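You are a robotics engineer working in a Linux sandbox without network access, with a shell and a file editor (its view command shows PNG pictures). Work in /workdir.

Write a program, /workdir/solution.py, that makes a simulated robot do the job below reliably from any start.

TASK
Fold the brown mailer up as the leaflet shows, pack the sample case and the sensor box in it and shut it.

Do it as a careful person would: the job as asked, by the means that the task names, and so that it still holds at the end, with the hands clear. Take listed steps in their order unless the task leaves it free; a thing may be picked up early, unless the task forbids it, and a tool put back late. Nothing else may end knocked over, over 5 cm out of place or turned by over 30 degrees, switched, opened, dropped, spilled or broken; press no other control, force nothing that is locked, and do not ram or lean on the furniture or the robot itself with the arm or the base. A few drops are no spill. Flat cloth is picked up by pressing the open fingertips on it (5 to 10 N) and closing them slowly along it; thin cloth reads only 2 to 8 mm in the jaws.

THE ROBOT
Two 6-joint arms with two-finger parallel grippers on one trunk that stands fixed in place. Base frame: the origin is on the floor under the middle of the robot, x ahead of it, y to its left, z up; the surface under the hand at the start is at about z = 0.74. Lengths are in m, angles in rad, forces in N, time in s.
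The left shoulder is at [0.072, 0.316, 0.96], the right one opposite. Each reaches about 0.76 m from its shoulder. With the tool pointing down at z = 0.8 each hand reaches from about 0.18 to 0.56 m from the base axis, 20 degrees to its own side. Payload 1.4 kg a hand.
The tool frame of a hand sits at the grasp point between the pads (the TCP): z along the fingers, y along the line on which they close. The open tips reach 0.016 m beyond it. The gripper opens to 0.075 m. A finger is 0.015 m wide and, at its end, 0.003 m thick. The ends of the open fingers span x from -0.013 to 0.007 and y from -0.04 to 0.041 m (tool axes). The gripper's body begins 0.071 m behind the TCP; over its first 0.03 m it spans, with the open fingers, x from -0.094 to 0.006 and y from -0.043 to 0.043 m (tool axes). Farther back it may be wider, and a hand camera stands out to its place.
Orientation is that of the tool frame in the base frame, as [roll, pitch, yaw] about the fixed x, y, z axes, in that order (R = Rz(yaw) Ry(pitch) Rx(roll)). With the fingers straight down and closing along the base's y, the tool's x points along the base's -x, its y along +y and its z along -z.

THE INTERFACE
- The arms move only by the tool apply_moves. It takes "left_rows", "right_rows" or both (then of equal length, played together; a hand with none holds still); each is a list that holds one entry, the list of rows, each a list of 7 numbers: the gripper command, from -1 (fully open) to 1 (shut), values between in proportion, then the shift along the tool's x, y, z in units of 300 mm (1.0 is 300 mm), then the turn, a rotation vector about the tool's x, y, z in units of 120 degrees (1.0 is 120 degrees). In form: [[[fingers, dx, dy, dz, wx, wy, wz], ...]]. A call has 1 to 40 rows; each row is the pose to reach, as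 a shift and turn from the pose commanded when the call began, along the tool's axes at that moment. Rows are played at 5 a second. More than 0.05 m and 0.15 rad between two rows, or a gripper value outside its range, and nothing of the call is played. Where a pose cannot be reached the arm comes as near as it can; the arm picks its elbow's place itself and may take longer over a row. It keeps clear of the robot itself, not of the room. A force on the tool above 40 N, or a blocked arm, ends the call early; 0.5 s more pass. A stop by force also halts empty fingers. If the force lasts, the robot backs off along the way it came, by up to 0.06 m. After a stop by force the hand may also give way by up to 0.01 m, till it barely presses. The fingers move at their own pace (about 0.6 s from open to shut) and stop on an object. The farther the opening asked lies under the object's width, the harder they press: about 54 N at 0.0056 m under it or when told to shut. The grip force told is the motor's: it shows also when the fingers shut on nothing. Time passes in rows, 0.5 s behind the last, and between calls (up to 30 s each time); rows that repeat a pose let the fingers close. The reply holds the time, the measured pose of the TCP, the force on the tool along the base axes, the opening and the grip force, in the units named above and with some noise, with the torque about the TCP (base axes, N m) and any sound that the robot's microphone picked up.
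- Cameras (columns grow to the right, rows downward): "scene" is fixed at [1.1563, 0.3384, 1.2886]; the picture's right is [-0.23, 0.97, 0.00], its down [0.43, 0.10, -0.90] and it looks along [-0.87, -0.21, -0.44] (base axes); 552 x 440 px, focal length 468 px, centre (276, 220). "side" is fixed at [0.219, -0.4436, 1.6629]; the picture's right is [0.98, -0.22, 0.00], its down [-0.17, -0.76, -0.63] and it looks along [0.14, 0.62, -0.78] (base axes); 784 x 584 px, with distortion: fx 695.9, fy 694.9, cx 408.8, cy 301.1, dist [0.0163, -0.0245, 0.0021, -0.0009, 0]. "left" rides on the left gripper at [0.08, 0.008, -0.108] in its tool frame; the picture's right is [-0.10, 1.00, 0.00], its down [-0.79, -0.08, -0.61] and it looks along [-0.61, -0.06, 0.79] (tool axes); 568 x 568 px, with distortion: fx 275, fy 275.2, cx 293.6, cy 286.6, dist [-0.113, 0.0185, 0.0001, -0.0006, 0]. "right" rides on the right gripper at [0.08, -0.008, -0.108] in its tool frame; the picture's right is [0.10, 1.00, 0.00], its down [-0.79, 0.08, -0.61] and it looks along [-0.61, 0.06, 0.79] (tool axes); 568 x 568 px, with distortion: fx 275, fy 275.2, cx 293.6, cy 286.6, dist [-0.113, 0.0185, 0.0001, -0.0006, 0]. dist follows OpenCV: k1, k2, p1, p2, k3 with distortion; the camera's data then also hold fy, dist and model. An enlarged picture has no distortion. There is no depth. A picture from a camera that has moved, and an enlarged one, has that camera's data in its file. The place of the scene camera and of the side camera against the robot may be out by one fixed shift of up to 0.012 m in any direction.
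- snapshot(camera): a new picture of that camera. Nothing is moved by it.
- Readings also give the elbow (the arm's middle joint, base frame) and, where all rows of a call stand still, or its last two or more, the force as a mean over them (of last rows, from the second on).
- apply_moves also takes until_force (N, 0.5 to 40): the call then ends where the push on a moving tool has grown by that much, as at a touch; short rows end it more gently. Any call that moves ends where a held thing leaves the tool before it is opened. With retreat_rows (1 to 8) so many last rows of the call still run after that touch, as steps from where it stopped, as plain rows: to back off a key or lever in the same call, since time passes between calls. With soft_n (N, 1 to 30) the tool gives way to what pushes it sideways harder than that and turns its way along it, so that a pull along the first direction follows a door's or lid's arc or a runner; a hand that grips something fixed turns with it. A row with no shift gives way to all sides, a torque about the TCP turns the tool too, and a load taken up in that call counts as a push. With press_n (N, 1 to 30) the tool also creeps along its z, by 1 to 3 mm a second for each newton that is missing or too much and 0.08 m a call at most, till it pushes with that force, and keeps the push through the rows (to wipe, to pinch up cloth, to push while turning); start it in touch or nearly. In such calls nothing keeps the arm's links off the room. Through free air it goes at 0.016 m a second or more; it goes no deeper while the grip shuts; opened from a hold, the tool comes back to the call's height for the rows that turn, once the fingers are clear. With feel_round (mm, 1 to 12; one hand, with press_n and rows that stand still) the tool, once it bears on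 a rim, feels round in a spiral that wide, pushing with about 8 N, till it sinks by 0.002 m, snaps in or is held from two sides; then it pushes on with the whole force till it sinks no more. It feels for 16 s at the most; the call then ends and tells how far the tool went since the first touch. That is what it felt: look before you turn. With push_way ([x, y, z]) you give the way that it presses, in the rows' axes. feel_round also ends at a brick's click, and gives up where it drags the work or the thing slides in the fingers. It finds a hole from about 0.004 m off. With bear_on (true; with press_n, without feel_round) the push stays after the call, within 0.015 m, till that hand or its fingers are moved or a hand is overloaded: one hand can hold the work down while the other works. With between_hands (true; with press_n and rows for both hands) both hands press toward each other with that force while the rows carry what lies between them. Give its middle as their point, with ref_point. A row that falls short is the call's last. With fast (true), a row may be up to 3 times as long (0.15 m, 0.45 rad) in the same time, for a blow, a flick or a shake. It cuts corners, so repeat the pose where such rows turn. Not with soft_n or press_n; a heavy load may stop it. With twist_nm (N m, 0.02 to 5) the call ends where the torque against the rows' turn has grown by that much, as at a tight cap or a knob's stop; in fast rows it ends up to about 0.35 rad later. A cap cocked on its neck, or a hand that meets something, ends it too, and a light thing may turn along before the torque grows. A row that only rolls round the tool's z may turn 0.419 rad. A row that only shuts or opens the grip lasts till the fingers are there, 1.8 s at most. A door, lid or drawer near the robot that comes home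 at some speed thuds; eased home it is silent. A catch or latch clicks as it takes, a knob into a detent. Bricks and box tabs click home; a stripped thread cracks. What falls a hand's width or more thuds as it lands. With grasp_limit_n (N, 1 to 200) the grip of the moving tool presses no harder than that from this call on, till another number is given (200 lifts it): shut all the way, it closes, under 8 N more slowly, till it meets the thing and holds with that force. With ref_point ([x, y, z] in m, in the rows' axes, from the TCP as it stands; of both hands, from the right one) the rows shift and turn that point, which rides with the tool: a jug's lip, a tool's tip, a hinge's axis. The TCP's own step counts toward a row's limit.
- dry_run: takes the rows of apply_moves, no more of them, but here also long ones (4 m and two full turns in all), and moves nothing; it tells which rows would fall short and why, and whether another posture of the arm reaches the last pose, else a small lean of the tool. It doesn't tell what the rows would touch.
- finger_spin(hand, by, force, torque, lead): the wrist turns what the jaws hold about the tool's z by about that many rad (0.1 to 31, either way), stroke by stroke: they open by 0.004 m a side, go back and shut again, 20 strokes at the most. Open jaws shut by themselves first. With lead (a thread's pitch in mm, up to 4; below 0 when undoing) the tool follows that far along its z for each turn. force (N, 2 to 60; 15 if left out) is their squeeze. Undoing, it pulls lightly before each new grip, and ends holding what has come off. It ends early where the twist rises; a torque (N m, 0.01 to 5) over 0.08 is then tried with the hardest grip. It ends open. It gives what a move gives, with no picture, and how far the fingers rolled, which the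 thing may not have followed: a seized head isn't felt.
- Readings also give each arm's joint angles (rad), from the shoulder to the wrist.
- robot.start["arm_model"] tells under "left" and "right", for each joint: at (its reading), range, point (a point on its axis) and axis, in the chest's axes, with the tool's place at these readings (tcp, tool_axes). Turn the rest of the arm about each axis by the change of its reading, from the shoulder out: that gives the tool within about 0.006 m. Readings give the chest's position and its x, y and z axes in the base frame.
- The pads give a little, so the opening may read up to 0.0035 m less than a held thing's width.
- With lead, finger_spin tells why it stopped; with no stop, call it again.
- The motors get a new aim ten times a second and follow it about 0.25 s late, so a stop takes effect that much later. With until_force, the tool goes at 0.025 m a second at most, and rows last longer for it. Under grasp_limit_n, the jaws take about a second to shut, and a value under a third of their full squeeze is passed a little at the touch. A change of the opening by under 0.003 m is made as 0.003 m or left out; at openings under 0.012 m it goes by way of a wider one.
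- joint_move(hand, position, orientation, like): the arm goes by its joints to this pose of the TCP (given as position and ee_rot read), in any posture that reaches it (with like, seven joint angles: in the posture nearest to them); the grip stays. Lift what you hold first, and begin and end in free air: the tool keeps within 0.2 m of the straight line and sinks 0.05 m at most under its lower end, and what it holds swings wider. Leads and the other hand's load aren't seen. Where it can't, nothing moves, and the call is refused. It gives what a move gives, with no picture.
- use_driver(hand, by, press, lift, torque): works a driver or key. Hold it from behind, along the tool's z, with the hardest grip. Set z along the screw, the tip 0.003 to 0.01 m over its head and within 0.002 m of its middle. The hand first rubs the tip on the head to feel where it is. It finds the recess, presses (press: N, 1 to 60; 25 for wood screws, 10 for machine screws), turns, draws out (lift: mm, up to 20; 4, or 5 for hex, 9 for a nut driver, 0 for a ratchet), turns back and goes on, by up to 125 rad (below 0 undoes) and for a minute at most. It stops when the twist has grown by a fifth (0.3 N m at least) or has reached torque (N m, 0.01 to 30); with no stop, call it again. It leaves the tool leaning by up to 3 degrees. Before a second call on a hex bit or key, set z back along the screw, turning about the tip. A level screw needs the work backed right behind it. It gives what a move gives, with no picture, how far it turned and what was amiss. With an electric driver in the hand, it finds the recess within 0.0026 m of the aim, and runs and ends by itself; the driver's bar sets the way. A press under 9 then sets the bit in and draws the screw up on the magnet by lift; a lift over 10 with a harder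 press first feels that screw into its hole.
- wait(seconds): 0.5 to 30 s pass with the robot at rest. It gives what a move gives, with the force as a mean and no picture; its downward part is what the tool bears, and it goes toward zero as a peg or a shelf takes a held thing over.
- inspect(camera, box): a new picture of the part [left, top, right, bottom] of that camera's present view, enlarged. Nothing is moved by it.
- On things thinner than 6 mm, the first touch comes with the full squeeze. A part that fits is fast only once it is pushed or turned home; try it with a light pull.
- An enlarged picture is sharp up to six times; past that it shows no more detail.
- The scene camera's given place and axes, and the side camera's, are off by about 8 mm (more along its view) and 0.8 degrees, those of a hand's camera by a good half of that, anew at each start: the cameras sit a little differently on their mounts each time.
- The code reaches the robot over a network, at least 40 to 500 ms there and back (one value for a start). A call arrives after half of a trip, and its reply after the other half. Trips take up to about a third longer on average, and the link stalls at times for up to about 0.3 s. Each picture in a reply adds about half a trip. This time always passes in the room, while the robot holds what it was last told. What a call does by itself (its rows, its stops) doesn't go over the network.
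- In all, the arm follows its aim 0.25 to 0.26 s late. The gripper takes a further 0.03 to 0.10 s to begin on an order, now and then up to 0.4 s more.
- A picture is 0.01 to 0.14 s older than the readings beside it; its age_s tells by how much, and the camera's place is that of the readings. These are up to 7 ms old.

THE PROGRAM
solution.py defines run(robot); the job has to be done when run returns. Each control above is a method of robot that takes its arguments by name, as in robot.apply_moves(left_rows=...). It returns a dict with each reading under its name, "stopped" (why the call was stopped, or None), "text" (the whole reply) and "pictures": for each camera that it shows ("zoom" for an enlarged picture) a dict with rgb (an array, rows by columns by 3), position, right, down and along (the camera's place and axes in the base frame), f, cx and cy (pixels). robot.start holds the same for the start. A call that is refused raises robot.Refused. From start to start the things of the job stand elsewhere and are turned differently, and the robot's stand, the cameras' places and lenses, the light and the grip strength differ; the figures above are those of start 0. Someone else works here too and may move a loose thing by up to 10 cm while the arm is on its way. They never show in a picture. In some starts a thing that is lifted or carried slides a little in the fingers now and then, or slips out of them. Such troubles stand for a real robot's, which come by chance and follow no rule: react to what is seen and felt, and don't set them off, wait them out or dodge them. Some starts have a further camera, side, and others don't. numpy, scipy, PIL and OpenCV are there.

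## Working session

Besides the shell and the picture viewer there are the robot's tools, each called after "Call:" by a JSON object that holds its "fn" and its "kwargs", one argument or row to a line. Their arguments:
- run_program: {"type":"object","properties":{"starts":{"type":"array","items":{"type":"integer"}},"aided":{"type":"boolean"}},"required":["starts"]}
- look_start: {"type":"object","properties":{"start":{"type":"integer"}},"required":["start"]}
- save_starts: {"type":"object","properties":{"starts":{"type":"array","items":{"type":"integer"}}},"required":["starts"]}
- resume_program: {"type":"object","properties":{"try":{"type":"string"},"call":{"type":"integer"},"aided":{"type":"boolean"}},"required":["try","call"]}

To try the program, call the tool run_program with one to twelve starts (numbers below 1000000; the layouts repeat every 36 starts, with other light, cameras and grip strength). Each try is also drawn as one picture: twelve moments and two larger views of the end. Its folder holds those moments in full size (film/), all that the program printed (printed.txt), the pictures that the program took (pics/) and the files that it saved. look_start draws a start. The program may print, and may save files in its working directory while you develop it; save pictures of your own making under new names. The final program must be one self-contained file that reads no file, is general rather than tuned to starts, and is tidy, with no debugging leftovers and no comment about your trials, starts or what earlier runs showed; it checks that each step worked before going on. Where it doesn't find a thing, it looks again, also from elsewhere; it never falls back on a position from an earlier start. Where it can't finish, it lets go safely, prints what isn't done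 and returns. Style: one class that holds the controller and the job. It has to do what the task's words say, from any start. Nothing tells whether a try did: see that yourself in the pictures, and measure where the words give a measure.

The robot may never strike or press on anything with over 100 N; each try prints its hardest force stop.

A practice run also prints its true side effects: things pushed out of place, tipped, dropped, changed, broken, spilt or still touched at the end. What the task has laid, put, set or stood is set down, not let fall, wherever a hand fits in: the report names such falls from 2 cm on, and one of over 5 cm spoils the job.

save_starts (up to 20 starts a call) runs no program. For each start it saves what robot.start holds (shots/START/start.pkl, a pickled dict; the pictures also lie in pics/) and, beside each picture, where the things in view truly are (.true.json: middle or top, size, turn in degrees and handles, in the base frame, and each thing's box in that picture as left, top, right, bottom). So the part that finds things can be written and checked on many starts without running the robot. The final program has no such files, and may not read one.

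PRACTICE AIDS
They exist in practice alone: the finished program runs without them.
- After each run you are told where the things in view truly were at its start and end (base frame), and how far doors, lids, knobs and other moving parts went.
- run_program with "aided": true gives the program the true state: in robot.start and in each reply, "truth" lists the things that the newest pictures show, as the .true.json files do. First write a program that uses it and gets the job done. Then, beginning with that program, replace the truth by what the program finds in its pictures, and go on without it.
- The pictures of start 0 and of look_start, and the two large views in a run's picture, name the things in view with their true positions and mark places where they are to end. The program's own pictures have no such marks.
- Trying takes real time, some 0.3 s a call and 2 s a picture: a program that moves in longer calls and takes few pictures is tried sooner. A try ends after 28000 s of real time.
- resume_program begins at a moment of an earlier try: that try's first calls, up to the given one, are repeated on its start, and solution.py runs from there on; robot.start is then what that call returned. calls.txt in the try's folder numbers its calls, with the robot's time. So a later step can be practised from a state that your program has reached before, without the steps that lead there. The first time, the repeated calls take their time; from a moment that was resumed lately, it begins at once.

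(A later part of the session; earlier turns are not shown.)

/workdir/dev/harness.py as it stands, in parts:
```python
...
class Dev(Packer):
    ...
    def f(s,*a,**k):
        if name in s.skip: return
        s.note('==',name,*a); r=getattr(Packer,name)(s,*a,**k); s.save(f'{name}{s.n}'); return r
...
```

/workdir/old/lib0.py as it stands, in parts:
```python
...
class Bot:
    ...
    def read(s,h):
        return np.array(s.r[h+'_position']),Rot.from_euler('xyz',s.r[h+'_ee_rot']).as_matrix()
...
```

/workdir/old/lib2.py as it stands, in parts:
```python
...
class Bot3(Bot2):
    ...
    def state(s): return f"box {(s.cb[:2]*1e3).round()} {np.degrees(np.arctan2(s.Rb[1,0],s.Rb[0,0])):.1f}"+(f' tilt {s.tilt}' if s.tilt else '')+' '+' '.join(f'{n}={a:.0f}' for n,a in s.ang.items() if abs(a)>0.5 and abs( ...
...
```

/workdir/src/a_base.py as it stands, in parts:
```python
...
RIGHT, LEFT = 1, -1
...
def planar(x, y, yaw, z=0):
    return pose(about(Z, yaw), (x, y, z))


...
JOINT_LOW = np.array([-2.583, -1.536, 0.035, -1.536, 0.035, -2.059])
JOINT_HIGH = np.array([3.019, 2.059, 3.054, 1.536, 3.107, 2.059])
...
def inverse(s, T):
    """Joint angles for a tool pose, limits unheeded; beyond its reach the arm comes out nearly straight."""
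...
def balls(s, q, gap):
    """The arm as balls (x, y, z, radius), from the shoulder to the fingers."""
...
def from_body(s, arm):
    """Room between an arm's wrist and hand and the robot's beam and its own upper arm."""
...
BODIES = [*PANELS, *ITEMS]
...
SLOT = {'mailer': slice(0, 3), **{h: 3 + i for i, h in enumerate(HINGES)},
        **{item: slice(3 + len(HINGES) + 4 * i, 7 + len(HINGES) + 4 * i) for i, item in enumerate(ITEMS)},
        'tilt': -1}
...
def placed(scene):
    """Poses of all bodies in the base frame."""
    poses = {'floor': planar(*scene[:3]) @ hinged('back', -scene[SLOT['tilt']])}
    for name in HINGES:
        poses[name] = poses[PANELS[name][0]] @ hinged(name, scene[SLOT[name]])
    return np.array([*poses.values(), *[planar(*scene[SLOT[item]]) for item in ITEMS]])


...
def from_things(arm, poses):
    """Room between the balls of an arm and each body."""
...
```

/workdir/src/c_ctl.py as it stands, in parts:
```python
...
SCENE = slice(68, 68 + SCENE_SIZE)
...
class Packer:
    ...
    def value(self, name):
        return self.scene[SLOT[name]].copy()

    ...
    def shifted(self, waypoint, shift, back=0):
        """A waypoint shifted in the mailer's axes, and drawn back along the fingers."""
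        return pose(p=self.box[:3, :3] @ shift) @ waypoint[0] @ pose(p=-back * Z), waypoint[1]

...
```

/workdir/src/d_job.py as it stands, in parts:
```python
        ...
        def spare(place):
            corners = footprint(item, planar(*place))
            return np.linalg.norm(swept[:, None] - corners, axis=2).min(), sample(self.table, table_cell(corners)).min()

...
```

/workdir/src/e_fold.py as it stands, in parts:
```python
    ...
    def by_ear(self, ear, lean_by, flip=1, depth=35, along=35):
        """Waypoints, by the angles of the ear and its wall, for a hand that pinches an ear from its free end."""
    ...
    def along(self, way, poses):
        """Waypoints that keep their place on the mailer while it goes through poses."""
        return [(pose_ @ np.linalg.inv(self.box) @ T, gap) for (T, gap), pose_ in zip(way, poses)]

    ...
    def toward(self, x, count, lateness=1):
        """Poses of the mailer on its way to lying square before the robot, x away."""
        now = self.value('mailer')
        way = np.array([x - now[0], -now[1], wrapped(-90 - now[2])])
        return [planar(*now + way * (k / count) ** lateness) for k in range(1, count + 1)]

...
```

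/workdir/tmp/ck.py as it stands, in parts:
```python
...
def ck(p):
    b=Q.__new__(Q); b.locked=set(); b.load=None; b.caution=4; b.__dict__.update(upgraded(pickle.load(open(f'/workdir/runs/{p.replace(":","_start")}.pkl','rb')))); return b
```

```bash
cd /workdir && cat src/f_pack.py src/g_shut.py; cat dev/harness.py; cat dev/sum.sh dev/l.sh; cat tmp/ck.py
```

```text
    # ------------------------------------------------------------ packing

    def place_tray(self, x):
        """If the folded mailer has been shifted, take it between the two hands and slide it back."""
        def beside(s, off):
            return self.at((s * (111 + off), -15, 22), lean(camera, s * tilt), 0)

        for _ in range(4):
            if self.lies_at(x, 4):
                return
            poses = self.toward(x, 8)
            for count, tilt, camera in itertools.product((8, 5, 3), (30, 15, 45), (-Y, Y)):
                ways = {s: [beside(s, 35), *self.along([beside(s, 0), beside(s, 35)], 2 * [poses[count - 1]])] for s in SIDES}
                if self.spare(ways) > 12:
                    break
            else:
                raise RuntimeError('the mailer is out of reach')
            self.approach({s: self.shifted(beside(s, 35), 30 * Z) for s in SIDES})
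            self.move({s: [beside(s, 30)] for s in SIDES}, hold=0)
            self.move({s: [beside(s, 0)] for s in SIDES}, {s: -4 * s * X for s in SIDES}, step=5, late=True, hold=2)
            before = self.box
            self.haul({s: [beside(s, 0)] * count for s in SIDES}, poses[:count], step=8)
            self.peek(RIGHT,'slid')
            self.move({s: [beside(s, 35)] for s in SIDES}, dict.fromkeys(SIDES, NO_PUSH))
            self.move({s: [self.by(s, back=50)] for s in SIDES}, hold=0)
            for item in ITEMS:
                T = np.linalg.inv(before) @ planar(*self.value(item))
                if (abs(T[:2, 3]) < (108, 66)).all():
                    self.believe(item, (*flat(self.box @ T), CARD), (5, 5, 4, 0.01))
            for s in SIDES:
                self.retire(s)
                self.sight(s)
        raise RuntimeError('the mailer does not come into place')

    def spans(self, item):
        """The least and the greatest x and y of an item in the mailer's frame."""
        corners = footprint(item, np.linalg.inv(self.box) @ planar(*self.value(item)))
        return corners.min(0), corners.max(0)

    def inside(self, item):
        low, high = self.spans(item)
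        return (low > (-103, -68)).all() and (high < (103, 68)).all()

    def check_tray(self, s):
        """Look into the mailer from above, and find again any item that should be there and isn't seen."""
        items = [item for item in ITEMS if self.inside(item)]
        self.travel(s, self.at((25 * s, -35, 105), lean(s * X, 5 * s, -18), OPEN))
        self.doubt('mailer', NUDGED / 2)
        for item in items:
            self.doubt(item, (3, 3, 3, 0))
        seen = self.sight(s)
        for item in items:
            if (seen[item] or 0) < 0.5:
                self.find_item(item)

    def lay(self, item, front, tilt, middle):
        """Lay an item in the mailer with its front edge first, the hand leaning clear of the lid."""
        self.pick(item, upright=True)
        self.lift(30)
        s, _, hold = self.load
        if hold[2, 2] > -0.999:
            return self.park()
        turned = planar(0, ITEMS[item][1] / 2, 0 if s * hold[0, 0] > 0 else 180) @ hold
        x = np.clip(middle + (item == 'sensor box') * 6 * s - turned[0, 3], -14, 14)

        def tilted(z, ahead=0, aside=0):
            return self.box @ pose(about(X, tilt), (x + aside * s, front - ahead, CARD + z)) @ turned

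        self.carry(*self.swing(s, self.aim(s), tilted(30, front + 45, 250)))
        self.carry(tilted(88, front + 45, 225), tilted(88, front + 30), tilted(60, 6), tilted(24))
        self.settle(s, (1, 1, 0))
        self.carry(tilted(1), step=4, push=-Z)
        self.rep(s,'down')
        self.unload(ITEMS[item][1] + 6)
        self.believe(item, (*flat(self.box @ planar(x, front + ITEMS[item][1] / 2, 0)), CARD), (4, 4, 3, 0.01))
        self.go(s, self.by(s, (0, -8, 46)), self.by(s, (0, -25, 100)), step=10, hold=0)
        self.check_tray(s)

    def nudge(self, s, item, back):
        """Push an item in the mailer toward the front wall, till its far edge is at y = back."""
        (left, _), (right, now) = self.spans(item)

        def behind(y, z):
            return self.at((np.clip((left + right) / 2, -25, 25), y, z), lean(s * X, 0, -18), 0)

        self.go(s, behind(now - 10, 90), behind(now + 5, 50), behind(now + 13, 25), step=15)
        self.settle(s, (1, 1, 0))
        self.go(s, behind(now + 13, 11), behind(back + 7, 11), step=4, hold=2)
        self.rep(s,'nudged')
        self.believe(item, (*flat(self.box @ planar((left + right) / 2, back - ITEMS[item][1] / 2, 0)), CARD), (3, 5, 4, 0.01))
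        self.go(s, behind(back + 12, 40), behind(back - 10, 100), hold=0)
        self.check_tray(s)

    def draw_back(self, item):
        """Drag an item in the mailer away from the front wall, with the shut fingertips pressed on its top."""
        (left, front), (right, back) = self.spans(item)

        def above(y, z):
            return self.at(((left + right) / 2, (front + back) / 2 + y, CARD + ITEMS[item][2] + z), lean(-X, 0, -12), 0)

        self.retire(RIGHT)
        self.travel(LEFT, above(-20, 90))
        self.go(LEFT, above(0, 40), above(5, 14), step=15)
        self.settle(LEFT, (1, 1, 0))
        self.go(LEFT, above(5, 4), step=4, push=-3 * Z, hold=2)
        self.go(LEFT, above(20, 4), step=3, push=(0, 1.5, -3), hold=2)
        self.rep(LEFT,'drawn')
        self.believe(item, (*flat(self.box @ planar((left + right) / 2, (front + back) / 2 + 10, 0)), CARD), (3, 7, 4, 0.01))
        self.go(LEFT, above(15, 40), above(-10, 90), push=NO_PUSH, hold=0)
        self.doubt('mailer', NUDGED)
        self.check_tray(LEFT)

    def stow(self, item, front, tilt, middle=0, back=68):
        for _ in range(5):
            if not self.inside(item):
                self.lay(item, front, tilt, middle)
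            elif self.spans(item)[1][1] > back + 6:
                self.nudge(LEFT, item, back)
            else:
                self.note(item,*self.spans(item))
                return
        raise RuntimeError(f'the {item} does not come to lie in its place')

    def pack(self):
        """The sample case goes in front and the sensor box behind it, both clear of where the flaps will go."""
        self.place_tray(self.tray_x + 5)
        if not self.inside('sensor box') or not self.inside('sample case'):
            self.retire(RIGHT)
            self.stow('sample case', -25, 10, back=3)
            self.retire(LEFT)
            self.stow('sensor box', 15.5, 20, np.mean(self.spans('sample case'), 0)[0])
        for _ in range(3):
            self.note('case',*self.spans('sample case'))
            if self.spans('sample case')[0][1] < -57.5:
                self.draw_back('sample case')
        if not all(map(self.inside, ITEMS)):
            raise RuntimeError('the things are not both in the mailer')

    # ------------------------------------------------------------ the lid

    def crease_flap(self):
        """Pinch the flap and bend it forward."""
        def pinch(angle, gap=0, back=0):
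            angles = {**TRAY, 'lid': self.value('lid'), 'flap': angle}
            return self.pinching('flap', angles, (45, 299), (-0.5, -0.87), (1, 0), gap, back)

        for item in ITEMS:
            self.forget(item)
        start = self.value('flap')
        self.retire(LEFT)
        self.face(RIGHT, pinch(start, 56, 50))
        self.take(RIGHT, pinch(start, 56), pinch(start))
        self.go(RIGHT, *[self.shifted(pinch(start + (84 - start) * k), 25 * k * Y) for k in np.arange(1, 9) / 8],
                push=-4 * Z, step=8)
        self.peek(RIGHT,'top')
        bent = self.lag(RIGHT)[2] < 15
        self.state[SCENE][:3] = flat(self.box @ pose(p=15 * Y))
        self.doubt('mailer', NUDGED * 2)
        self.release(RIGHT, pinch(46), 40, 50)
        self.expect({'flap': 44 * bent}, 5)
        self.doubt('lid', 4)
        self.sight(RIGHT, {}, {'flap': 20}, {'flap': 0})
        if self.value('flap') < 30:
            raise RuntimeError('the flap does not stay bent')

    def by_wing(self, s, angle, lid, gap=0, back=0):
        """The waypoint for a hand that pinches a wing from its tip, its camera toward the lid's hinge."""
        way = np.array([-s, -1]) * polar(37 + max(0, lid - 31))
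        return self.pinching(('wing', s), {**TRAY, 'lid': lid, ('wing', s): angle}, (144 * s, 215.4), way, (0, -1), gap, back)

    def fold_wings(self):
        """Pinch both wings, fold them forward and lower the lid till they are between the side walls."""
        def now(gap=0, back=0):
            return {s: self.by_wing(s, self.value(('wing', s)), self.value('lid'), gap, back) for s in SIDES}

        self.approach(now(50, 45))
        self.doubt('mailer', NUDGED / 2)
        for s in SIDES:
            self.sight(s)
        self.move({s: [waypoint] for s, waypoint in now(50).items()}, step=12, hold=0)
        self.move({s: [waypoint] for s, waypoint in now().items()}, hold=4)
        for s in SIDES:
            self.rep(s,'pinch')
            self.check_pinch(s)
        stops = {s: np.linspace((self.value(('wing', s)), self.value('lid')), (94, 0), 10)[1:] for s in SIDES}
        self.haul({s: [self.by_wing(s, *stop) for stop in stops[s]] for s in SIDES}, self.toward(self.lid_x, 9), step=8)
        self.peek(RIGHT,'folded')
        self.move({s: [self.by_wing(s, 94, lid) for lid in range(7, 36, 7)] for s in SIDES},
                  dict.fromkeys(SIDES, -2 * Z), step=6)
        self.peek(RIGHT,'lowered')
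        self.go(RIGHT, self.by_wing(RIGHT, 91, 35, 14), hold=4, push=NO_PUSH)
        self.go(RIGHT, self.by_wing(RIGHT, 89, 32, 14, 36))
        self.expect({'lid': 31, **dict.fromkeys(WINGS, 90)}, 4)
        self.doubt('flap', 4)

    def on_flap(self, lid, flap, radius, tilt, off=0, x=-10, gap=0):
        """The waypoint with the right hand's nearer fingertip on the outside of the flap."""
        T, R = folded('flap', {**TRAY, 'lid': lid, 'flap': flap}), lean(X, 32, -tilt)
        return self.at(carried(T, (x, 261.3 + radius, -off)), R, gap, TIP + 4 * X - np.sign(R[1, 1]) * gap / 2 * Y)

    def on_lid(self, lid, radius, tilt, x, gap):
        """The waypoint with the right hand's farther fingertip on the outside of the lid."""
        T, R = folded('lid', {**TRAY, 'lid': lid}), lean(X, 32, -tilt)
        return self.at(carried(T, (x, 131.4 + radius, 0)), R, gap, TIP + 4 * X + np.sign(R[1, 1]) * (gap / 2 + 2) * Y)

    def lower_lid(self):
        """The right hand takes the lid over from the left and bends it down so far that it keeps the wings in."""
        def finger(lid, off=0):
            return self.on_flap(lid, self.value('flap') + 5, 15, 10, off)

        self.go(RIGHT, self.by(RIGHT, (50, 0, 70), 0))
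        self.travel(RIGHT, self.shifted(finger(self.value('lid'), 35), 75 * X))
        self.sight(RIGHT)
        lid = self.value('lid')
        self.go(RIGHT, finger(lid, 25), finger(lid, 10), hold=0)
        self.go(RIGHT, finger(lid + 1), step=4, push=-4 * Z, hold=2)
        self.peek(RIGHT,'on')
        self.go(LEFT, self.by_wing(LEFT, 92, lid, 16), hold=4, push=NO_PUSH)
        self.go(LEFT, self.by_wing(LEFT, 90, lid - 3, 16, 36), hold=0)
        self.go(LEFT, self.by(LEFT, (-70, 0, 15)))
        self.go(RIGHT, *map(finger, np.linspace(lid, 62, 6)[1:]), step=6, push=-2 * Z)
        self.peek(RIGHT,'down')
        self.go(RIGHT, self.by(RIGHT, 50 * Z), self.by(RIGHT, (75, 0, 60)), push=NO_PUSH)
        self.expect({'lid': 36, 'flap': 43}, 4)
        self.doubt('mailer', NUDGED)
        self.sight(RIGHT)

    def back_up(self):
        """Stand the left hand's fingers on the table against the back wall, so that the box cannot slide away."""
        R = lean(TOWARD_ROBOT, -40)
        self.travel(LEFT, self.at((-140, 105, 60), R, 0), self.at((-48, 92, 15), R, 0), step=25)
        self.go(LEFT, self.at((-48, 82, 6), R, 0), self.at((-48, 73, 5), R, 0), step=4)
        self.settle(LEFT, (0, 1, 0))
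        self.press(LEFT, -14 * Z)
        self.rep(LEFT,'backed')
        self.doubt('mailer', NUDGED)

    def tuck(self):
        """Straddle the flap's crease; one finger bends the flap in behind the front wall, the other lowers the lid."""
        def finger(lid, flap, radius=42, off=0):
            tilt = np.degrees(np.arcsin((radius * polar(flap)[1] + 3) / 54)) + lid - 90
            return self.on_flap(lid, flap, radius, max(8, tilt), off, -58, 52)

        self.back_up()
        self.sight(RIGHT)
        lid, flap = self.value('lid'), self.value('flap')
        self.travel(RIGHT, finger(lid, flap, off=25))
        self.go(RIGHT, finger(lid, flap, off=3), step=8)
        self.go(RIGHT, finger(lid + 4, 70), finger(lid + 6, 95), push=(0, 2.5, -1), step=4, hold=0)
        self.go(RIGHT, finger(lid + 10, 118), finger(52, 124), push=(0, 3.5, -2), step=4, hold=2)
        self.settle(RIGHT, (0, 1, 1))
        self.peek(RIGHT,'bent')
        if np.linalg.norm(self.lag(RIGHT)[1:]) > 12:
            raise RuntimeError('the flap does not bend in')
        self.go(RIGHT, finger(60, 124), finger(67, 121), finger(73, 118, 38), push=(0, 2.5, -5), step=4, hold=2)
        self.settle(RIGHT, (0, 1, 1))
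        self.peek(RIGHT,'in')
        self.go(RIGHT, self.on_lid(74, 78, 10, -58, 64), self.on_lid(78, 80, 0, -58, OPEN), push=-4 * Z, step=5)
        self.go(RIGHT, self.on_lid(90, 80, 0, -58, OPEN), push=-12 * Z, step=4, hold=3)
        self.peek(RIGHT,'pressed')
        self.lid_down = self.lag(RIGHT)[2] < 1
        self.ease_off(RIGHT)
        self.ease_off(LEFT, 5)
        self.go(LEFT, self.by(LEFT, (-20, 20, 10)), self.by(LEFT, (-90, 30, 60)))
        self.expect({'lid': 90, 'flap': 90}, 3)

    def press_lid(self):
        """Press home a lid whose flap is in."""
        lid = self.value('lid')
        self.travel(RIGHT, self.shifted(self.on_lid(lid, 105, 0, 0, 0), 30 * Z))
        self.go(RIGHT, *[self.on_lid(angle, 105, 0, 0, 0) for angle in (lid, 90)], push=-16 * Z, late=True, step=5, hold=4)
        self.peek(RIGHT,'pressed')
        self.lid_down = self.lag(RIGHT)[2] < 2
        self.ease_off(RIGHT)
        self.expect({'lid': 90, 'flap': 90}, 3)

    def shut(self):
        """Fold the wings and the flap, tuck them in, and see that the lid stays down."""
        if self.value('lid') < 65 or self.value('flap') < 80:
            self.place_tray(self.tray_x + 15 if min(map(self.value, WINGS)) < 75 else self.lid_x - 5)
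            if self.value('flap') < 30:
                self.crease_flap()
            if min(map(self.value, WINGS)) < 75:
                self.fold_wings()
                self.lower_lid()
            self.tuck()
        else:
            self.press_lid()
        for s in SIDES:
            self.retire(s)
        self.doubt('mailer', NUDGED)
        for s in SIDES:
            self.sight(s, {}, {'lid': 80, 'flap': 92}, {'lid': 70, 'flap': 35}, {'lid': 50, 'flap': 55})
        if not self.lid_down or self.value('lid') < 86 or self.value('flap') < 80:
            raise RuntimeError('the lid is not shut')

    # ------------------------------------------------------------ the job

    def work(self):
        steps = [('find the things', self.survey, 1), ('clear the things out of the way', self.clear_away, 4),
                 ('crease the blank', self.crease_blank, 6), ('fold the mailer up', self.fold_tray, 4),
                 ('pack the things', self.pack, 5), ('shut the lid', self.shut, 4)]
        try:
            while steps:
                self.attempt(*steps[0])
                del steps[0]
            print('The mailer is folded, packed and shut.')
        except (RuntimeError, self.robot.Refused) as mishap:
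            print(f'Stopped: {mishap}. Still to do:', ', '.join(what for what, *_ in steps) + '.')
            with contextlib.suppress(RuntimeError, self.robot.Refused):
                self.let_go()

# ================= development harness (not part of the final program)
import pickle,os,time,traceback,json
np.set_printoptions(precision=1,suppress=True,linewidth=200)
def hinge_name(n):
    n=n.replace('brown mailer ',''); s=1 if n.startswith('right') else -1
    for k,v in (('tuck flap','flap'),('wing',('wing',s)),('lid','lid'),('front ear',('front ear',s)),('back ear',('back ear',s)),('outer',('outer',s)),('top',('ridge',s)),('inner',('inner',s)),('front wall','front'),('back wall','back')):
        if k in n: return v
def short(n): return n[:5] if isinstance(n,str) else 'rl'[n[1]<0]+''.join(w[0] for w in n[0].split())
def truth_scene(things,scene=None):
    sc=np.full(SCENE_SIZE,np.nan) if scene is None else scene.copy()
    for t in things:
        c=np.array(t.get('centre',[0,0,0]))*1e3
        if t['name']=='brown mailer': sc[:3]=c[0],c[1],t['yaw']
        elif t['name'] in ITEMS: sc[SLOT[t['name']]]=c[0],c[1],t['yaw'],t['foot_top_z'][0]*1e3-TABLE
        elif 'now' in t: sc[SLOT[hinge_name(t['name'])]]=t['now']
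    return sc
class Spy:
    def __init__(s,robot,dev): s.robot=robot; s.dev=dev; s.start=robot.start; s.Refused=robot.Refused
    def __getattr__(s,name):
        def call(**k):
            d=s.dev; d.n+=1; r=getattr(s.robot,name)(**k)
            for l in r['text'].split('\n'):
                if l.startswith(('stopped','heard','left hand','right hand')): d.note('   >',l[:200])
            d.truth=r.get('truth',[])
            return r
        return call
class Dev(Packer):
    def __init__(s,robot):
        s.log=open('log.txt','a'); s.n=0; s.told={}; s.bias=None; s.tell=True
        s.robot=Spy(robot,s)
        if not FROM: Packer.__init__(s,s.robot)
    def note(s,*a): print(s.n,*[round(float(x),2) if isinstance(x,(float,np.floating)) else x for x in a],file=s.log,flush=True)
    def save(s,name):
        d={k:v for k,v in s.__dict__.items() if k not in('robot','log','views','skip')}; d['reply']={k:v for k,v in s.reply.items() if k!='pictures'}
        pickle.dump(d,open(f'{name}.pkl','wb')); s.note('CHECKPOINT',name,'t',s.reply['clock'],'real %.0f'%(time.time()-T0),'cpu %.0f'%time.process_time())
    def shoot(s,h):
        p=Packer.shoot(s,h); p['dev']=d=dict(h=h,n=s.n,reply=dict({k:v for k,v in s.reply.items() if k!='pictures'},truth=s.truth),pic={k:v for k,v in p.items() if k not in('light','tint','card','clear','rgb','white','red','blue','green','hand','stance')},jpg=cv2.imencode('.png',p['rgb'])[1],**{k:pickle.loads(pickle.dumps(getattr(s,k))) for k in('state','cov','sent','push','grey','motors','gap','heading','mount')})
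        os.makedirs('looks',exist_ok=True); pickle.dump(d,open(f'looks/{s.n:04d}.pkl','wb')); return p
    def look(s,h,*g,picture=None,**k):
        picture=picture or s.shoot(h); c0=s.camera(picture); b0=s.box; d=picture['dev']; d.update(state=s.state.copy(),cov=s.cov.copy(),guesses=g,kw=k); s.shot=d['reply']
        seen=Packer.look(s,h,*g,picture=picture,**k); d.update(after=s.state.copy()); pickle.dump(d,open(f'looks/{d["n"]:04d}.pkl','wb'))
        tr=truth_scene(s.shot.get('truth',[])); sc=s.scene; txt=[]
        tip=lambda c,b:carried(np.linalg.inv(b)@c@np.linalg.inv(s.mount[h]),TIP)
        txt.append(f'd{tip(s.camera(picture),s.box)-tip(c0,b0)} box{sc[:3]}')
        if np.isfinite(tr[0]):
            e=sc[:3]-tr[:3]; e[2]=wrapped(e[2]); txt.append(f'e{e}')
        for n in HINGES:
            i=SLOT[n]; bad=abs(sc[i]-tr[i])>3
            if bad or abs(sc[i]-s.told.get(n,0))>2.5: txt.append(f'{short(n)}={sc[i]:.0f}'+(f'!{tr[i]:.0f}' if bad else '')+(f'({seen[n]:.1f})' if seen[n] is not None else '(-)')); s.told[n]=sc[i]
        if abs(sc[-1])>1: txt.append('TILT%.0f'%sc[-1])
        for n in ITEMS:
            i=SLOT[n]
            if sc[i][0]>0 and seen[n] is not None and (np.linalg.norm(sc[i]-s.told.get(n,0))>1.5):
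                e=(sc[i]-tr[i])[:3]; e[2]=wrapped(e[2],180); txt.append(f'{short(n)}{sc[i][:3]}({seen[n]:.1f})'+(f'e{e}' if np.isfinite(e[0]) else '')); s.told[n]=sc[i].copy()
        s.note('look',NAME[h][0],'%.2f'%seen['mailer'],*txt); return seen
    def play(s,rows,options):
        n=len(rows[min(rows)]); worst={}
        for k in range(n):
            A={h:balls(h,inverse(h,rows[h][k][0] if h in rows else s.sent[h]),rows[h][k][1] if h in rows else s.gap[h]) for h in SIDES}
            worst['arms']=min(worst.get('arms',99),from_arm(A[1],A[-1])+4)
            for h in rows: worst['body']=min(worst.get('body',99),from_body(h,A[h])); worst['limit']=min(worst.get('limit',99),1000*leeway(inverse(h,rows[h][k][0]))+1)
        bad={k:round(v) for k,v in worst.items() if v<10}
        if bad: s.note('TIGHT',[NAME[h] for h in rows],bad)
        try: Packer.play(s,rows,options)
        except RuntimeError:
            for h in rows: s.note('STOP of',n,NAME[h][0],'last',np.degrees(inverse(h,rows[h][-1][0])),'read',np.degrees(s.read_joints(h)),'off',between(s.read_pose(h),rows[h][-1][0])[:3])
            raise
    def route(s,h,goal,gap):
        r=Packer.route(s,h,goal,gap)
        if r[1]>5: s.note('ROUTE lacks',NAME[h],r[1])
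        return r
    def aim_anew(s,h): s.note('ANEW',NAME[h],s.lag(h)); Packer.aim_anew(s,h)
    def find_fingertips(s,h,p):
        k=Packer.find_fingertips(s,h,p); s.note('tips',k,s.state[FLAWS[h]][28:31]); return k
    def peek(s,h,tag=''):
        s.robot.snapshot(camera=NAME[h]); s.rep(h,tag)
    def rep(s,h,tag=''):
        e=s.box[:3,:3].T@(carried(s.tool(h),TIP)-carried(s.aim(h),TIP)); tr=truth_scene(s.truth)
        s.note(tag,NAME[h][0],'err',e,'gap %.1f'%s.read_gap(h),*([f'box{tr[:3]}'] if np.abs(tr[:3]-s.told.get('box',0)).max()>1.5 and not s.told.update(box=tr[:3]) else []),*[f'{short(n)}:{tr[SLOT[n]]:.0f}' for n in HINGES if abs(tr[SLOT[n]]-s.told.get(n,0))>3])
def _wrap(name):
    def f(s,*a,**k):
        if name in s.skip: return
        s.note('==',name,*a); r=getattr(Packer,name)(s,*a,**k); s.save(f'{name}{s.n}'); return r
    setattr(Dev,name,f)
for _n in 'survey clear_away crease_blank stand_walls latch fold_tray pack crease_flap fold_wings lower_lid tuck'.split(): _wrap(_n)
def _mishap(s,e): s.note('MISHAP',e,[f.name for f in traceback.extract_tb(e.__traceback__)][1:]); s.save(f'mishap{s.n}')
Dev.mishap=_mishap; Dev.skip=()
def upgraded(d):
    if 'joints' in d: d['motors']=d.pop('joints')
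    if len(d['state'])<SCENE.stop: d['state']=np.r_[d['state'],0]; d['cov']=np.pad(d['cov'],(0,1)); d['cov'][-1,-1]=1e-4
    return d
def _rest(s,k): s.skip='survey clear_away crease_blank fold_tray pack'.split()[:k]; s.work()
Dev.go_on=_rest
T0=time.time()
def run(robot):
    cv2.setNumThreads(1)
    b=Dev(robot)
    if FROM: b.trim={s:np.zeros(3) for s in SIDES}; b.locked=set(); b.lid_down=False; b.load=None; b.caution=4; b.__dict__.update(upgraded(pickle.load(open('/workdir/runs/'+FROM+'.pkl','rb'))))
    try:
        for st in STAGES:
            b.note('==',st); eval('b.'+st); b.save(''.join(c for c in st if c.isalnum() or c in '-_'))
    except Exception:
        b.note(traceback.format_exc()[-900:]); print(traceback.format_exc()[-300:])
# usage: sh dev/sum.sh RUN  -> one-screen summary
for d in runs/$1_*; do echo "## ${d#*_start} $(grep CHECKPOINT $d/log.txt | tail -1 | cut -d' ' -f3-)"; grep -E "MISHAP|ROUTE|stopped|out of reach|Error|near |shove|^[0-9]+ depth${2:+|$2}" $d/log.txt | sed -E "s/\[ +/[/g; s/  +/ /g; s/'//g; s/\[(attempt, )?f, /[/" | cut -c1-${W:-140} | head -${H:-8}; done
# usage: sh dev/l.sh RUN:START from to [grep -v]
d=runs/$(echo $1 | sed 's/:/_start/'); awk -v a=$2 -v b=$3 '$1+0>=a && $1+0<=b' $d/log.txt | grep -Ev "CHECK|File|~~${4:+|$4}" | sed -E 's/\[ +/[/g; s/ +\]/]/g; s/  +/ /g; s/\. / /g; s/\.\]/]/g; s/ look / /; s/ gap 7[45][.0-9]*//' | cut -c1-${W:-125}
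import sys
exec(''.join(open(f'/workdir/src/{n}.py').read() for n in('a_base','b_see','c_ctl','d_job','e_fold','e_walls','f_pack','g_shut'))); exec(open('/workdir/dev/vis.py').read())
class Q(Packer):
    tell=True
    def note(s,*a): print(*a)
def ck(p):
    b=Q.__new__(Q); b.locked=set(); b.load=None; b.caution=4; b.__dict__.update(upgraded(pickle.load(open(f'/workdir/runs/{p.replace(":","_start")}.pkl','rb')))); return b
```

```bash
cd /workdir && sh dev/l.sh 120:53 150 200 | cut -c1-220 | head -70
```

```text
150 l 0.94 d[2.1 -3.5 0.2] box[389.9 6.3 -88.9] e[2.9 2.3 0.1] rbe=68!64(-)
152 ease l err [2.7 -3.1 2.3] rbe:64
153 lift l err [3.5 -2 -1.7] rbe:64
154 bend l err [1.6 -0.9 -8.2] rbe:64 lbe:14
155 pried l err [-3.8 -1.6 -8.4] rbe:64 lbe:38
156 set l err [-3 -1.9 3.4] rbe:64 lbe:14
157 swept l err [-3.2 -0.7 2.7] rbe:64 lbe:123
159 l 0.92 d[-6.1 -2.3 -0] box[389.8 2.1 -90.1] e[2.8 0.1 -0.1] rbe=72!64(0.8) lbe=62(0.9)
161 l 0.92 d[0.1 1.4 0.2] box[388.3 1.8 -90.2] e[1.3 -0.2 -0.2] rbe=71!64(-)
163 ease l err [-10.3 -3.8 0] rbe:64
164 lift l err [0.3 -4.6 -0] box[387 1 -90] rbe:64
165 bend l err [-1.7 -5.4 -1.5] rbe:64 lfe:22
166 pried l err [-2.1 -4.6 -0.6] rbe:64 lfe:47
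167 set l err [-4.8 -6.2 -2.3] rbe:64 lfe:19
168 swept l err [-2.3 -2 -0] rbe:64 lfe:131
170 l 0.89 d[-0.9 0.2 -0] box[388.6 1.2 -90.1] e[1.6 0.2 -0.1] rbe=70!64(-) lfe=65(0.8)
172 == fold_tray
175 r 0.88 d[1 -1.4 0.1] box[389.7 2 -90] e[2.7 1 -0] rbe=64(0.8)
177 pinch r err [0.1 1.4 4.3] gap 2.0 rbe:80
178 top r err [-8.6 -5.1 2.9] gap 2.0 box[403 3 -89] back:61 rfe:30 rbe:84
184 r 0.83 d[2.1 -4.1 -0.5] box[408 2.8 -89.3] e[1 0.8 -0.3] back=23(0.2) rfe=48(0.8)
185 MISHAP the front wall is out of reach ['f', 'fold_tray', 'crease_wall', 'crank']
```

```bash
cd /workdir && cat > tmp/cr.py <<'E'
import sys
exec(open('tmp/ck.py').read())
def detail(b,s,T,gap):
    out=[]
    for posture in (inverse,b.readings):
        q=posture(s,T); lw=np.r_[q-JOINT_LOW,JOINT_HIGH-q,(q[2]-.5)/2]; k=lw.argmin()
        out.append('%s%d:%.0f b%.0f'%('lh'[k//6%2] if k<12 else 'e',k%6+1,300*lw.min(),from_body(s,balls(s,q,gap))))
    return '/'.join(out)
def crank(b,wall,goal,x,leans=range(-40,60,6),spot0=None,flip=1):
    def way(pinch): return [pinch(*angles) for angles in np.linspace(start, (ear_to, goal), 9)[1:]]
    def poses(): return b.toward(x, 8, 3) if x else [b.box] * 8
    def entry(pinch, back):
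        low = max(0, 66 - b.value(ear))
        return b.shifted(pinch(ear_from + low, start[1], 56, back), low * np.array([1.6, 0, -0.4]))
    ear, (ear_from, ear_to, *spot) = (wall + ' ear', RIGHT), spot0 or ((80, 85, 38, 35) if goal < 70 else (75, 91, 30, 43))
    start = ear_from, b.value(wall)
    print('ear',b.value(ear),'box',b.value('mailer'),'wall_x',b.wall_x,'standoff',b.standoff,b.caution)
    for l in leans:
        pinch=b.by_ear(ear,l,flip,*spot)
        W=[entry(pinch, 30), entry(pinch, 0), pinch(*start), *b.along(way(pinch), poses())[3::4]]
        print(l,'%.0f'%b.spare({RIGHT:W}),*[detail(b,RIGHT,*w) for w in W],sep=' | ')
if __name__=='__main__':
    for p in sys.argv[1:]:
        b=ck(p); crank(b,'front',42,b.wall_x)
E
ls runs/120_start70/*.pkl | head -20; python3 tmp/cr.py 120:53/mishap185; grep -n "choose" runs/120_*/log.txt | cut -c1-80
```

```text
runs/120_start70/clear_away45.pkl
runs/120_start70/crease_blank197.pkl
runs/120_start70/crease_flap447.pkl
runs/120_start70/fold_tray388.pkl
runs/120_start70/fold_wings459.pkl
runs/120_start70/latch353.pkl
runs/120_start70/latch386.pkl
runs/120_start70/lower_lid472.pkl
runs/120_start70/mishap210.pkl
runs/120_start70/mishap89.pkl
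runs/120_start70/pack435.pkl
runs/120_start70/stand_walls326.pkl
runs/120_start70/survey34.pkl
runs/120_start70/tuck498.pkl
runs/120_start70/work.pkl
ear 47.86200628289376 box [407.98   2.82 -89.31] wall_x 407.62329702537284 standoff 17.623297025372807 4
-40 | -43 | h3:153 b-43/h3:149 b-45 | h3:153 b-23/h3:142 b-45 | h3:104 b-23/h3:85 b-44 | h3:228 b24/h3:197 b8 | e1:197 b98/e1:219 b74
-34 | -32 | h3:179 b-32/h3:169 b-30 | h3:178 b-17/h3:163 b-38 | h3:127 b-17/h3:105 b-36 | e1:254 b39/h3:223 b22 | e1:179 b115/e1:204 b88
-28 | -16 | h3:207 b-16/h3:192 b-16 | h3:204 b-9/h3:184 b-30 | h3:153 b-9/h3:127 b-28 | e1:239 b56/h3:250 b36 | h4:157 b132/e1:188 b102
-22 | -7 | h3:236 b1/h3:216 b-3 | h3:231 b0/h3:207 b-20 | h3:181 b0/h3:151 b-18 | e1:223 b72/e1:244 b50 | h4:118 b148/e1:171 b116
-16 | -14 | e1:250 b20/h3:242 b8 | e1:253 b11/h3:232 b-10 | h3:210 b13/h3:177 b-5 | e1:206 b89/e1:229 b64 | h4:76 b141/e1:154 b129
-10 | -1 | e1:234 b39/e1:248 b21 | e1:238 b25/e1:255 b3 | h3:240 b28/h3:204 b9 | e1:188 b106/e1:213 b78 | h4:33 b134/h4:121 b142
-4 | -14 | e1:217 b57/e1:234 b35 | e1:223 b42/e1:241 b17 | e1:247 b45/h3:232 b24 | h4:164 b122/e1:197 b92 | h4:-14 b129/h4:82 b144
2 | -67 | h4:196 b76/e1:219 b51 | e1:207 b58/e1:228 b32 | e1:230 b62/e1:252 b38 | h4:125 b139/e1:180 b105 | h4:-67 b127/h4:42 b136
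8 | -124 | h4:162 b95/e1:204 b66 | e1:191 b75/e1:213 b46 | e1:213 b79/e1:237 b52 | h4:84 b134/e1:163 b118 | h4:-124 b127/h4:-2 b130
14 | -144 | h4:127 b113/e1:188 b82 | h4:160 b92/e1:199 b60 | e1:195 b95/e1:220 b65 | h4:41 b127/h4:128 b131 | h4:-144 b125/h4:-50 b126
20 | -4 | h4:91 b131/h4:163 b97 | h4:125 b109/e1:184 b75 | h4:171 b112/e1:204 b79 | h4:-4 b122/h4:89 b137 | h4:-165 b124/h4:-110 b124
26 | -54 | h4:54 b137/h4:130 b112 | h4:89 b125/h4:165 b89 | h4:131 b128/e1:187 b93 | h4:-54 b119/h4:49 b129 | h4:-185 b124/h4:-137 b122
32 | -115 | h4:14 b132/h4:97 b126 | h4:52 b136/h4:133 b102 | h4:89 b128/e1:169 b106 | h4:-115 b121/h4:7 b122 | h4:-206 b126/h4:-158 b120
38 | -29 | h4:-29 b129/h4:62 b141 | h4:13 b131/h4:100 b116 | h4:46 b121/h4:134 b119 | h4:-150 b121/h4:-39 b118 | h4:-226 b119/h4:-180 b117
44 | -79 | h4:-79 b129/h4:26 b138 | h4:-28 b127/h4:66 b129 | h4:-0 b115/h4:94 b132 | h4:-171 b120/h4:-91 b117 | h4:-247 b107/h4:-201 b106
50 | -135 | h4:-135 b131/h4:-14 b134 | h4:-73 b126/h4:31 b136 | h4:-49 b113/h4:52 b123 | h4:-191 b120/h4:-142 b117 | l4:-695 b95/h4:-222 b97
56 | -151 | h4:-151 b130/h4:-58 b131 | h4:-127 b129/h4:-6 b130 | h4:-107 b114/h4:9 b117 | h4:-212 b119/h4:-163 b115 | l4:-674 b85/l4:-720 b90
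runs/120_start104/log.txt:79:129 choose 12.37
runs/120_start38/log.txt:86:149 choose 7.64
runs/120_start53/log.txt:99:206 choose 10.05
runs/120_start59/log.txt:42:57 choose 8.95
runs/120_start59/log.txt:43:57 choose 8.95
runs/120_start59/log.txt:90:151 choose 11.89
runs/120_start63/log.txt:92:167 choose 13.6
runs/120_start70/log.txt:42:57 choose 9.48
runs/120_start70/log.txt:43:57 choose 9.48
runs/120_start70/log.txt:55:74 choose 6.27
runs/120_start70/log.txt:56:74 choose 6.27
runs/120_start70/log.txt:125:231 choose 6.56
```

```bash
cd /workdir && cat > tmp/cr2.py <<'E'
exec(open('tmp/cr.py').read().replace("__main__","no"))
def best(b,goal,x,y,earv,xe=None,spot=(80,85,38,35),yaw=-90):
    b.state[SCENE][:3]=x,y,yaw; ear=('front ear',RIGHT); b.state[SCENE][SLOT[ear]]=earv
    ear_from,ear_to,*sp=spot; start=ear_from,0
    end=planar(*(xe or (x,y,yaw)))
    def entry(pinch, back):
        low = max(0, 66 - earv)
        return b.shifted(pinch(ear_from + low, start[1], 56, back), low * np.array([1.6, 0, -0.4]))
    r=[]
    for l in range(-24,20,2):
        pinch=b.by_ear(ear,l,1,*sp)
        W=[entry(pinch, 30), entry(pinch, 0), pinch(*start), *b.along([pinch(ear_to,goal)],[end])]
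        r.append((b.spare({RIGHT:W}),l))
    return '%4.0f(%3d)'%max(r)
for p in sys.argv[1:]:
    b=ck(p); print(p,b.standoff)
    for earv in (64,48):
        for x in (390,410,430,450):
            print(earv,x,*[best(b,42,x,y,earv) for y in (-60,-30,0,30,60)],'|',best(b,36,x,0,earv),'|',*[best(b,42,x,0,earv,(x+dx,dy,-90+dw)) for dx,dy,dw in((-30,0,0),(30,0,0),(0,-30,0),(0,30,0),(0,0,8),(0,0,-8))],'|',best(b,42,x,0,earv,spot=(80,70,38,35)),best(b,42,x,0,earv,spot=(80,100,38,35)))
E
python3 tmp/cr2.py 120:53/mishap185 120:70/mishap210 120:38/crease_blank*.pkl 2>&1 | head -30; ls runs/120_start38/
```

```text
120:53/mishap185 17.623297025372807
64 390   10( -2)    7( -2)    6( -4)    3( -6)    1( -8) |   19(  2) |   14(  0)   -0( -8)    7( -2)    2( -6)   -1( -8)   14(  0) |   19(  2)   -4(-16)
64 410   16( -6)   11( -8)   11( -8)    6(-10)    1(-12) |   22( -2) |   20( -4)    1(-12)   11( -8)    6(-10)    1(-12)   20( -4) |   25( -2)   -2(-24)
64 430   21(-12)   21(-12)   17(-12)   14(-14)    9(-16) |   29( -8) |   28( -8)    7(-18)   20(-12)   15(-14)   10(-16)   29( -8) |   31( -6)    3(-20)
64 450   34(-16)   32(-16)   28(-18)   24(-18)   22(-20) |   40(-12) |   36(-14)   18(-22)   32(-16)   24(-20)   18(-22)   36(-14) |   40(-12)   13(-24)
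48 390    2( -2)    2( -2)   -2( -2)   -3(-14)   -3(-14) |   11(  2) |   10(  2)   -0( -8)    2( -2)   -3(-14)   -3(-14)   11(  2) |   11(  2)   -3(-14)
48 410   11( -6)    9( -6)    5( -8)    1( -8)   -1(-20) |   19( -2) |   14( -4)   -3(-20)    9( -6)    1( -8)   -3(-20)   14( -2) |   19( -2)   -3(-20)
48 430   19(-10)   17(-12)   16(-12)   11(-14)    6(-16) |   26( -6) |   25( -8)    5(-18)   16(-12)   12(-14)    9(-16)   25( -8) |   29( -6)    1(-20)
48 450   30(-16)   29(-16)   22(-18)   22(-18)   15(-20) |   37(-12) |   33(-14)   11(-22)   28(-16)   22(-18)   16(-20)   33(-14) |   37(-12)    5(-24)
120:70/mishap210 9.26900071245177
64 390   14( -2)   10( -4)   10( -4)    5( -6)    0( -6) |   21(  0) |   21(  0)   -0( -8)   10( -4)    5( -6)   -0( -8)   21(  0) |   23(  2)   -4(-16)
64 410   16( -6)   16( -8)   15( -8)   10(-10)    5(-12) |   26( -4) |   26( -4)    1(-12)   16( -8)   10(-10)    5(-12)   26( -4) |   27( -2)   -1(-20)
64 430   25(-12)   24(-12)   19(-14)   19(-14)   14(-16) |   34( -8) |   29(-10)   11(-18)   24(-12)   19(-14)   11(-18)   30( -8) |   34( -8)    7(-20)
64 450   36(-16)   32(-16)   31(-18)   25(-20)   22(-20) |   44(-12) |   39(-14)   19(-22)   32(-16)   25(-20)   19(-22)   39(-14) |   44(-12)   13(-24)
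48 390   11( -2)    7( -2)    6( -4)    1( -4)    0( -6) |   20(  2) |   17(  0)   -0( -8)    7( -2)    1( -4)   -3(-14)   17(  0) |   22(  2)   -3(-14)
48 410   16( -6)   13( -8)   12( -8)    7(-10)    2(-12) |   23( -4) |   23( -4)    1(-12)   12( -8)    7(-10)    2(-12)   23( -4) |   27( -2)   -2(-18)
48 430   23(-12)   22(-12)   18(-14)   17(-14)   13(-16) |   32( -8) |   28( -8)   10(-18)   22(-12)   18(-14)   10(-16)   30( -8) |   32( -8)    4(-20)
48 450   34(-16)   32(-16)   27(-18)   24(-18)   21(-20) |   42(-12) |   38(-14)   15(-22)   32(-16)   24(-18)   16(-20)   38(-14) |   42(-12)   10(-24)
Traceback (most recent call last):
  File "/workdir/tmp/cr2.py", line 16, in <module>
    b=ck(p); print(p,b.standoff)
  File "<string>", line 7, in ck
FileNotFoundError: [Errno 2] No such file or directory: '/workdir/runs/120_start38/crease_blank*.pkl.pkl'
calls.txt
clear_away57.pkl
crease_blank136.pkl
crease_flap358.pkl
film
film.png
fold_tray306.pkl
fold_wings370.pkl
latch271.pkl
latch304.pkl
log.txt
looks
lower_lid383.pkl
pack346.pkl
pics
printed.txt
solution.py
stand_walls244.pkl
survey35.pkl
tuck410.pkl
work.pkl
```

```bash
cd /workdir && cat > tmp/cr3.py <<'E'
exec(open('tmp/cr.py').read().replace("__main__","no"))
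import glob
for p in sys.argv[1:]:
    f=glob.glob(f'runs/{p.replace(":","_start")}/crease_blank*.pkl')[0]
    b=ck(f[5:-4]); print(p,b.standoff,b.value('mailer'),b.wall_x)
    ear=('back ear',RIGHT); goal=63
    for ear_to in (85,72):
      out=[]
      for l in range(-10,60,6):
        ear_from,sp=80,(38,35); start=ear_from,0
        pinch=b.by_ear(ear,l,1,*sp)
        def entry(pinch, back):
            low = max(0, 66 - b.value(ear))
            return b.shifted(pinch(ear_from + low, start[1], 56, back), low * np.array([1.6, 0, -0.4]))
        way=[pinch(*angles) for angles in np.linspace(start, (ear_to, goal), 9)[1:]]
        W=[entry(pinch, 30), entry(pinch, 0), pinch(*start), *b.along(way,b.toward(b.wall_x,8,3))[3::4]]
        cl=from_things(balls(RIGHT,inverse(RIGHT,way[-1][0]),0),placed(b.scene))
        out.append('%d:%.0f/%.0f'%(l,b.spare({RIGHT:W}),cl[BODIES.index(('front ear',RIGHT))]))
      print(ear_to,*out)
E
python3 tmp/cr3.py 120:53 120:70 120:38 120:60 120:104; grep -h " top r" runs/120_*/log.txt | cut -c1-150; sh dev/l.sh 120:60 140 170
```

```text
120:53 17.513567341259375 [388.56   1.17 -90.08] 407.5135673412594
85 -10:-2/-10 -4:43/-16 2:50/-18 8:-0/-12 14:-2/1 20:-26/17 26:-48/32 32:-71/48 38:-94/62 44:-116/76 50:-138/88 56:-160/99
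72 -10:-75/21 -4:7/20 2:50/17 8:-0/14 14:-2/19 20:-26/29 26:-48/41 32:-71/54 38:-94/67 44:-116/79 50:-138/90 56:-160/100
120:70 9.376313721599615 [381.36   1.85 -89.94] 399.3763137215996
85 -10:17/-9 -4:42/-14 2:61/-18 8:-0/-16 14:-3/-2 20:-26/14 26:-49/30 32:-71/46 38:-94/60 44:-116/74 50:-138/87 56:-159/98
72 -10:-4/25 -4:37/23 2:61/20 8:-0/18 14:-3/22 20:-26/31 26:-49/42 32:-71/55 38:-94/67 44:-116/79 50:-138/90 56:-159/101
120:38 6.015472374372649 [345.22   1.14 -90.04] 396.0154723743726
85 -10:22/-10 -4:48/-15 2:74/-18 8:74/-12 14:18/-0 20:-27/16 26:-49/32 32:-71/47 38:-93/62 44:-114/75 50:-136/88 56:-157/99
72 -10:-8/22 -4:39/21 2:67/17 8:74/15 14:18/19 20:-27/29 26:-49/41 32:-71/54 38:-93/67 44:-114/79 50:-136/90 56:-157/101
120:60 0.6387387252385679 [322.03  -0.77 -89.62] 390.63873872523857
85 -10:23/-10 -4:48/-16 2:74/-18 8:93/-12 14:62/0 20:-19/16 26:-50/32 32:-71/48 38:-93/62 44:-114/76 50:-135/88 56:-156/100
72 -10:-13/21 -4:42/20 2:68/17 8:94/14 14:62/19 20:-19/29 26:-50/41 32:-71/54 38:-93/67 44:-114/79 50:-135/90 56:-156/101
120:104 0.0 [391.88  -5.08 -88.89] 390.0
85 -10:26/-9 -4:50/-15 2:29/-18 8:-0/-13 14:-4/-1 20:-27/15 26:-50/31 32:-73/47 38:-95/61 44:-117/75 50:-139/87 56:-161/99
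72 -10:-14/23 -4:46/22 2:29/18 8:-0/16 14:-4/20 20:-27/30 26:-50/42 32:-73/54 38:-95/67 44:-117/79 50:-139/90 56:-161/100
122 top r err [ 2.  -3.1 -0.7] gap 2.0 box[380.  -4. -89.] back:63 rfe:30 rbe:87
134 top r err [-1.9  0.4  4.2] gap 2.0 box[395.   4. -89.] front:41 rfe:84
219 top r err [ 3.1 -2.9 -1.8] gap 2.0 box[370.  -7. -91.] rbe:90 ri:12 lfe:94 lbe:88 lo:35 lr:3
337 top r err [-1.4 -2.1 -1.4] gap 2.0 flap:91
142 top r err [-7.6 -6.8 -0.6] gap 2.1 box[381.   6. -89.] back:59 rfe:44 rbe:84 lbe:64
154 top r err [-4.4 -0.1  0.9] gap 2.0 box[398.   5. -89.] front:41 rfe:84
239 top r err [ 4.3 -4.2 -4.2] gap 2.1 box[374.  -9. -92.] rbe:90 rr:5 ri:11 lfe:88 lbe:88 lo:36
354 top r err [-0.7 -2.  -4.3] gap 2.0 box[375.  -8. -91.] flap:92
119 top r err [-0.3 -3.8 -2.6] gap 2.0 box[384.   1. -89.] back:63 rfe:27 rbe:85
131 top r err [-4.3  6.   3.3] gap 2.0 box[403.   7. -90.] front:39 rfe:83
216 top r err [ 4.4 -2.8 -1.2] gap 2.0 box[374.  -4. -91.] rbe:90 lfe:92 lbe:88 lo:34 lr:4
365 top r err [ 2.2 -0.2 -4.3] gap 2.0 flap:90
178 top r err [-8.6 -5.1  2.9] gap 2.0 box[403.   3. -89.] back:61 rfe:30 rbe:84
211 top r err [-5.8  6.7  0.8] gap 2.0 box[417.   6. -89.] front:38 rfe:83 ro:0 rr:0 ri:-0 lo:0
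294 top r err [ 0.4 -4.2 -4.1] gap 2.0 box[383.  -9. -92.] back:92 rbe:89 ri:9 lfe:88 lbe:88 lo:36 lr:4
453 top r err [-1.1 -0.9 -1.2] gap 2.0 flap:90
144 top r err [-1.3 -5.4 -3.4] gap 2.0 box[378.   2. -89.] back:61 rfe:37 rbe:85
156 top r err [-4.2  2.   4.3] gap 2.0 box[395.   5. -90.] front:41 rfe:83
241 top r err [ 2.7 -3.  -1.6] gap 2.0 rbe:91 lfe:96 lbe:88 lo:34
362 top r err [-1.9 -4.  -3.4] gap 2.0 flap:91
150 top r err [-10.3  -3.6   2.6] gap 2.0 box[344.   4. -86.] back:33 rfe:56 rbe:86 lbe:66
182 top r err [-1.6 -5.4 -1.3] gap 2.0 box[380.   1. -89.] back:62 rbe:85
194 top r err [-2.7  1.5  2.2] gap 2.0 box[395.   6. -89.] front:40 rfe:83
279 top r err [ 1.8 -1.3 -0.8] gap 2.0 box[369.  -7. -91.] rbe:90 lbe:88 lo:34
394 top r err [-0.2 -2.2 -1.8] gap 2.0 flap:90
160 top r err [-1.5 -2.5 -0. ] gap 2.2 box[385.   0. -89.] back:62 rfe:29 rbe:86
172 top r err [-2.7  3.2  4.1] gap 2.2 box[400.   6. -89.] front:40 rfe:83
257 top r err [ 1.7 -1.1  1.2] gap 2.2 box[374.  -8. -91.] rbe:90 ri:12 lfe:97 lbe:88 lo:36 lr:3
371 top r err [-1.9 -3.3 -1.6] gap 2.2 flap:91
203 top r err [-5.  -4.4 -0.6] gap 2.0 box[389.   4. -90.] back:62 rfe:34 rbe:84
236 top r err [-5.7 -0.1  3.2] gap 2.0 box[405.   7. -90.] front:41 rfe:83 rr:0 lo:-0
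321 top r err [ 1.3 -0.6  0.6] gap 2.0 box[380.  -8. -91.] rbe:89 ri:11 lfe:98 lbe:88 lo:36 lr:3
443 top r err [-0.2 -2.8 -2. ] gap 2.0 flap:90
140 swept l err [-4.4 -0.5 -2] rbe:66 lfe:132
142 l 0.91 d[-0.5 0.5 -0.2] box[322 -0.8 -89.6] e[0 0.2 -0.6] rbe=74!66(-) lfe=67(1.0) senso[328.5 -406.3 5.4](0.9)e[-0.5 2.7
144 == fold_tray
147 r 0.89 d[-0 -0.3 0.1] box[322.5 -0.6 -89.7] e[0.5 -0.6 -0.7] rbe=66(0.7) lbe=72!67(0.9)
149 pinch r err [-1.5 -0.9 -1.4] gap 2.0 rbe:80 lbe:67
150 top r err [-10.3 -3.6 2.6] gap 2.0 box[344 4 -86] back:33 rfe:56 rbe:86 lbe:66
156 r 0.85 d[-9.8 34.6 0.3] box[344 -10.8 -87.5] e[1 -0.8 -0.5] back=10(-) rfe=67!56(-) rbe=57!68(0.5) lbe=67(0.9)
156 MISHAP the back wall does not stay up ['f', 'fold_tray', 'crease_wall']
```

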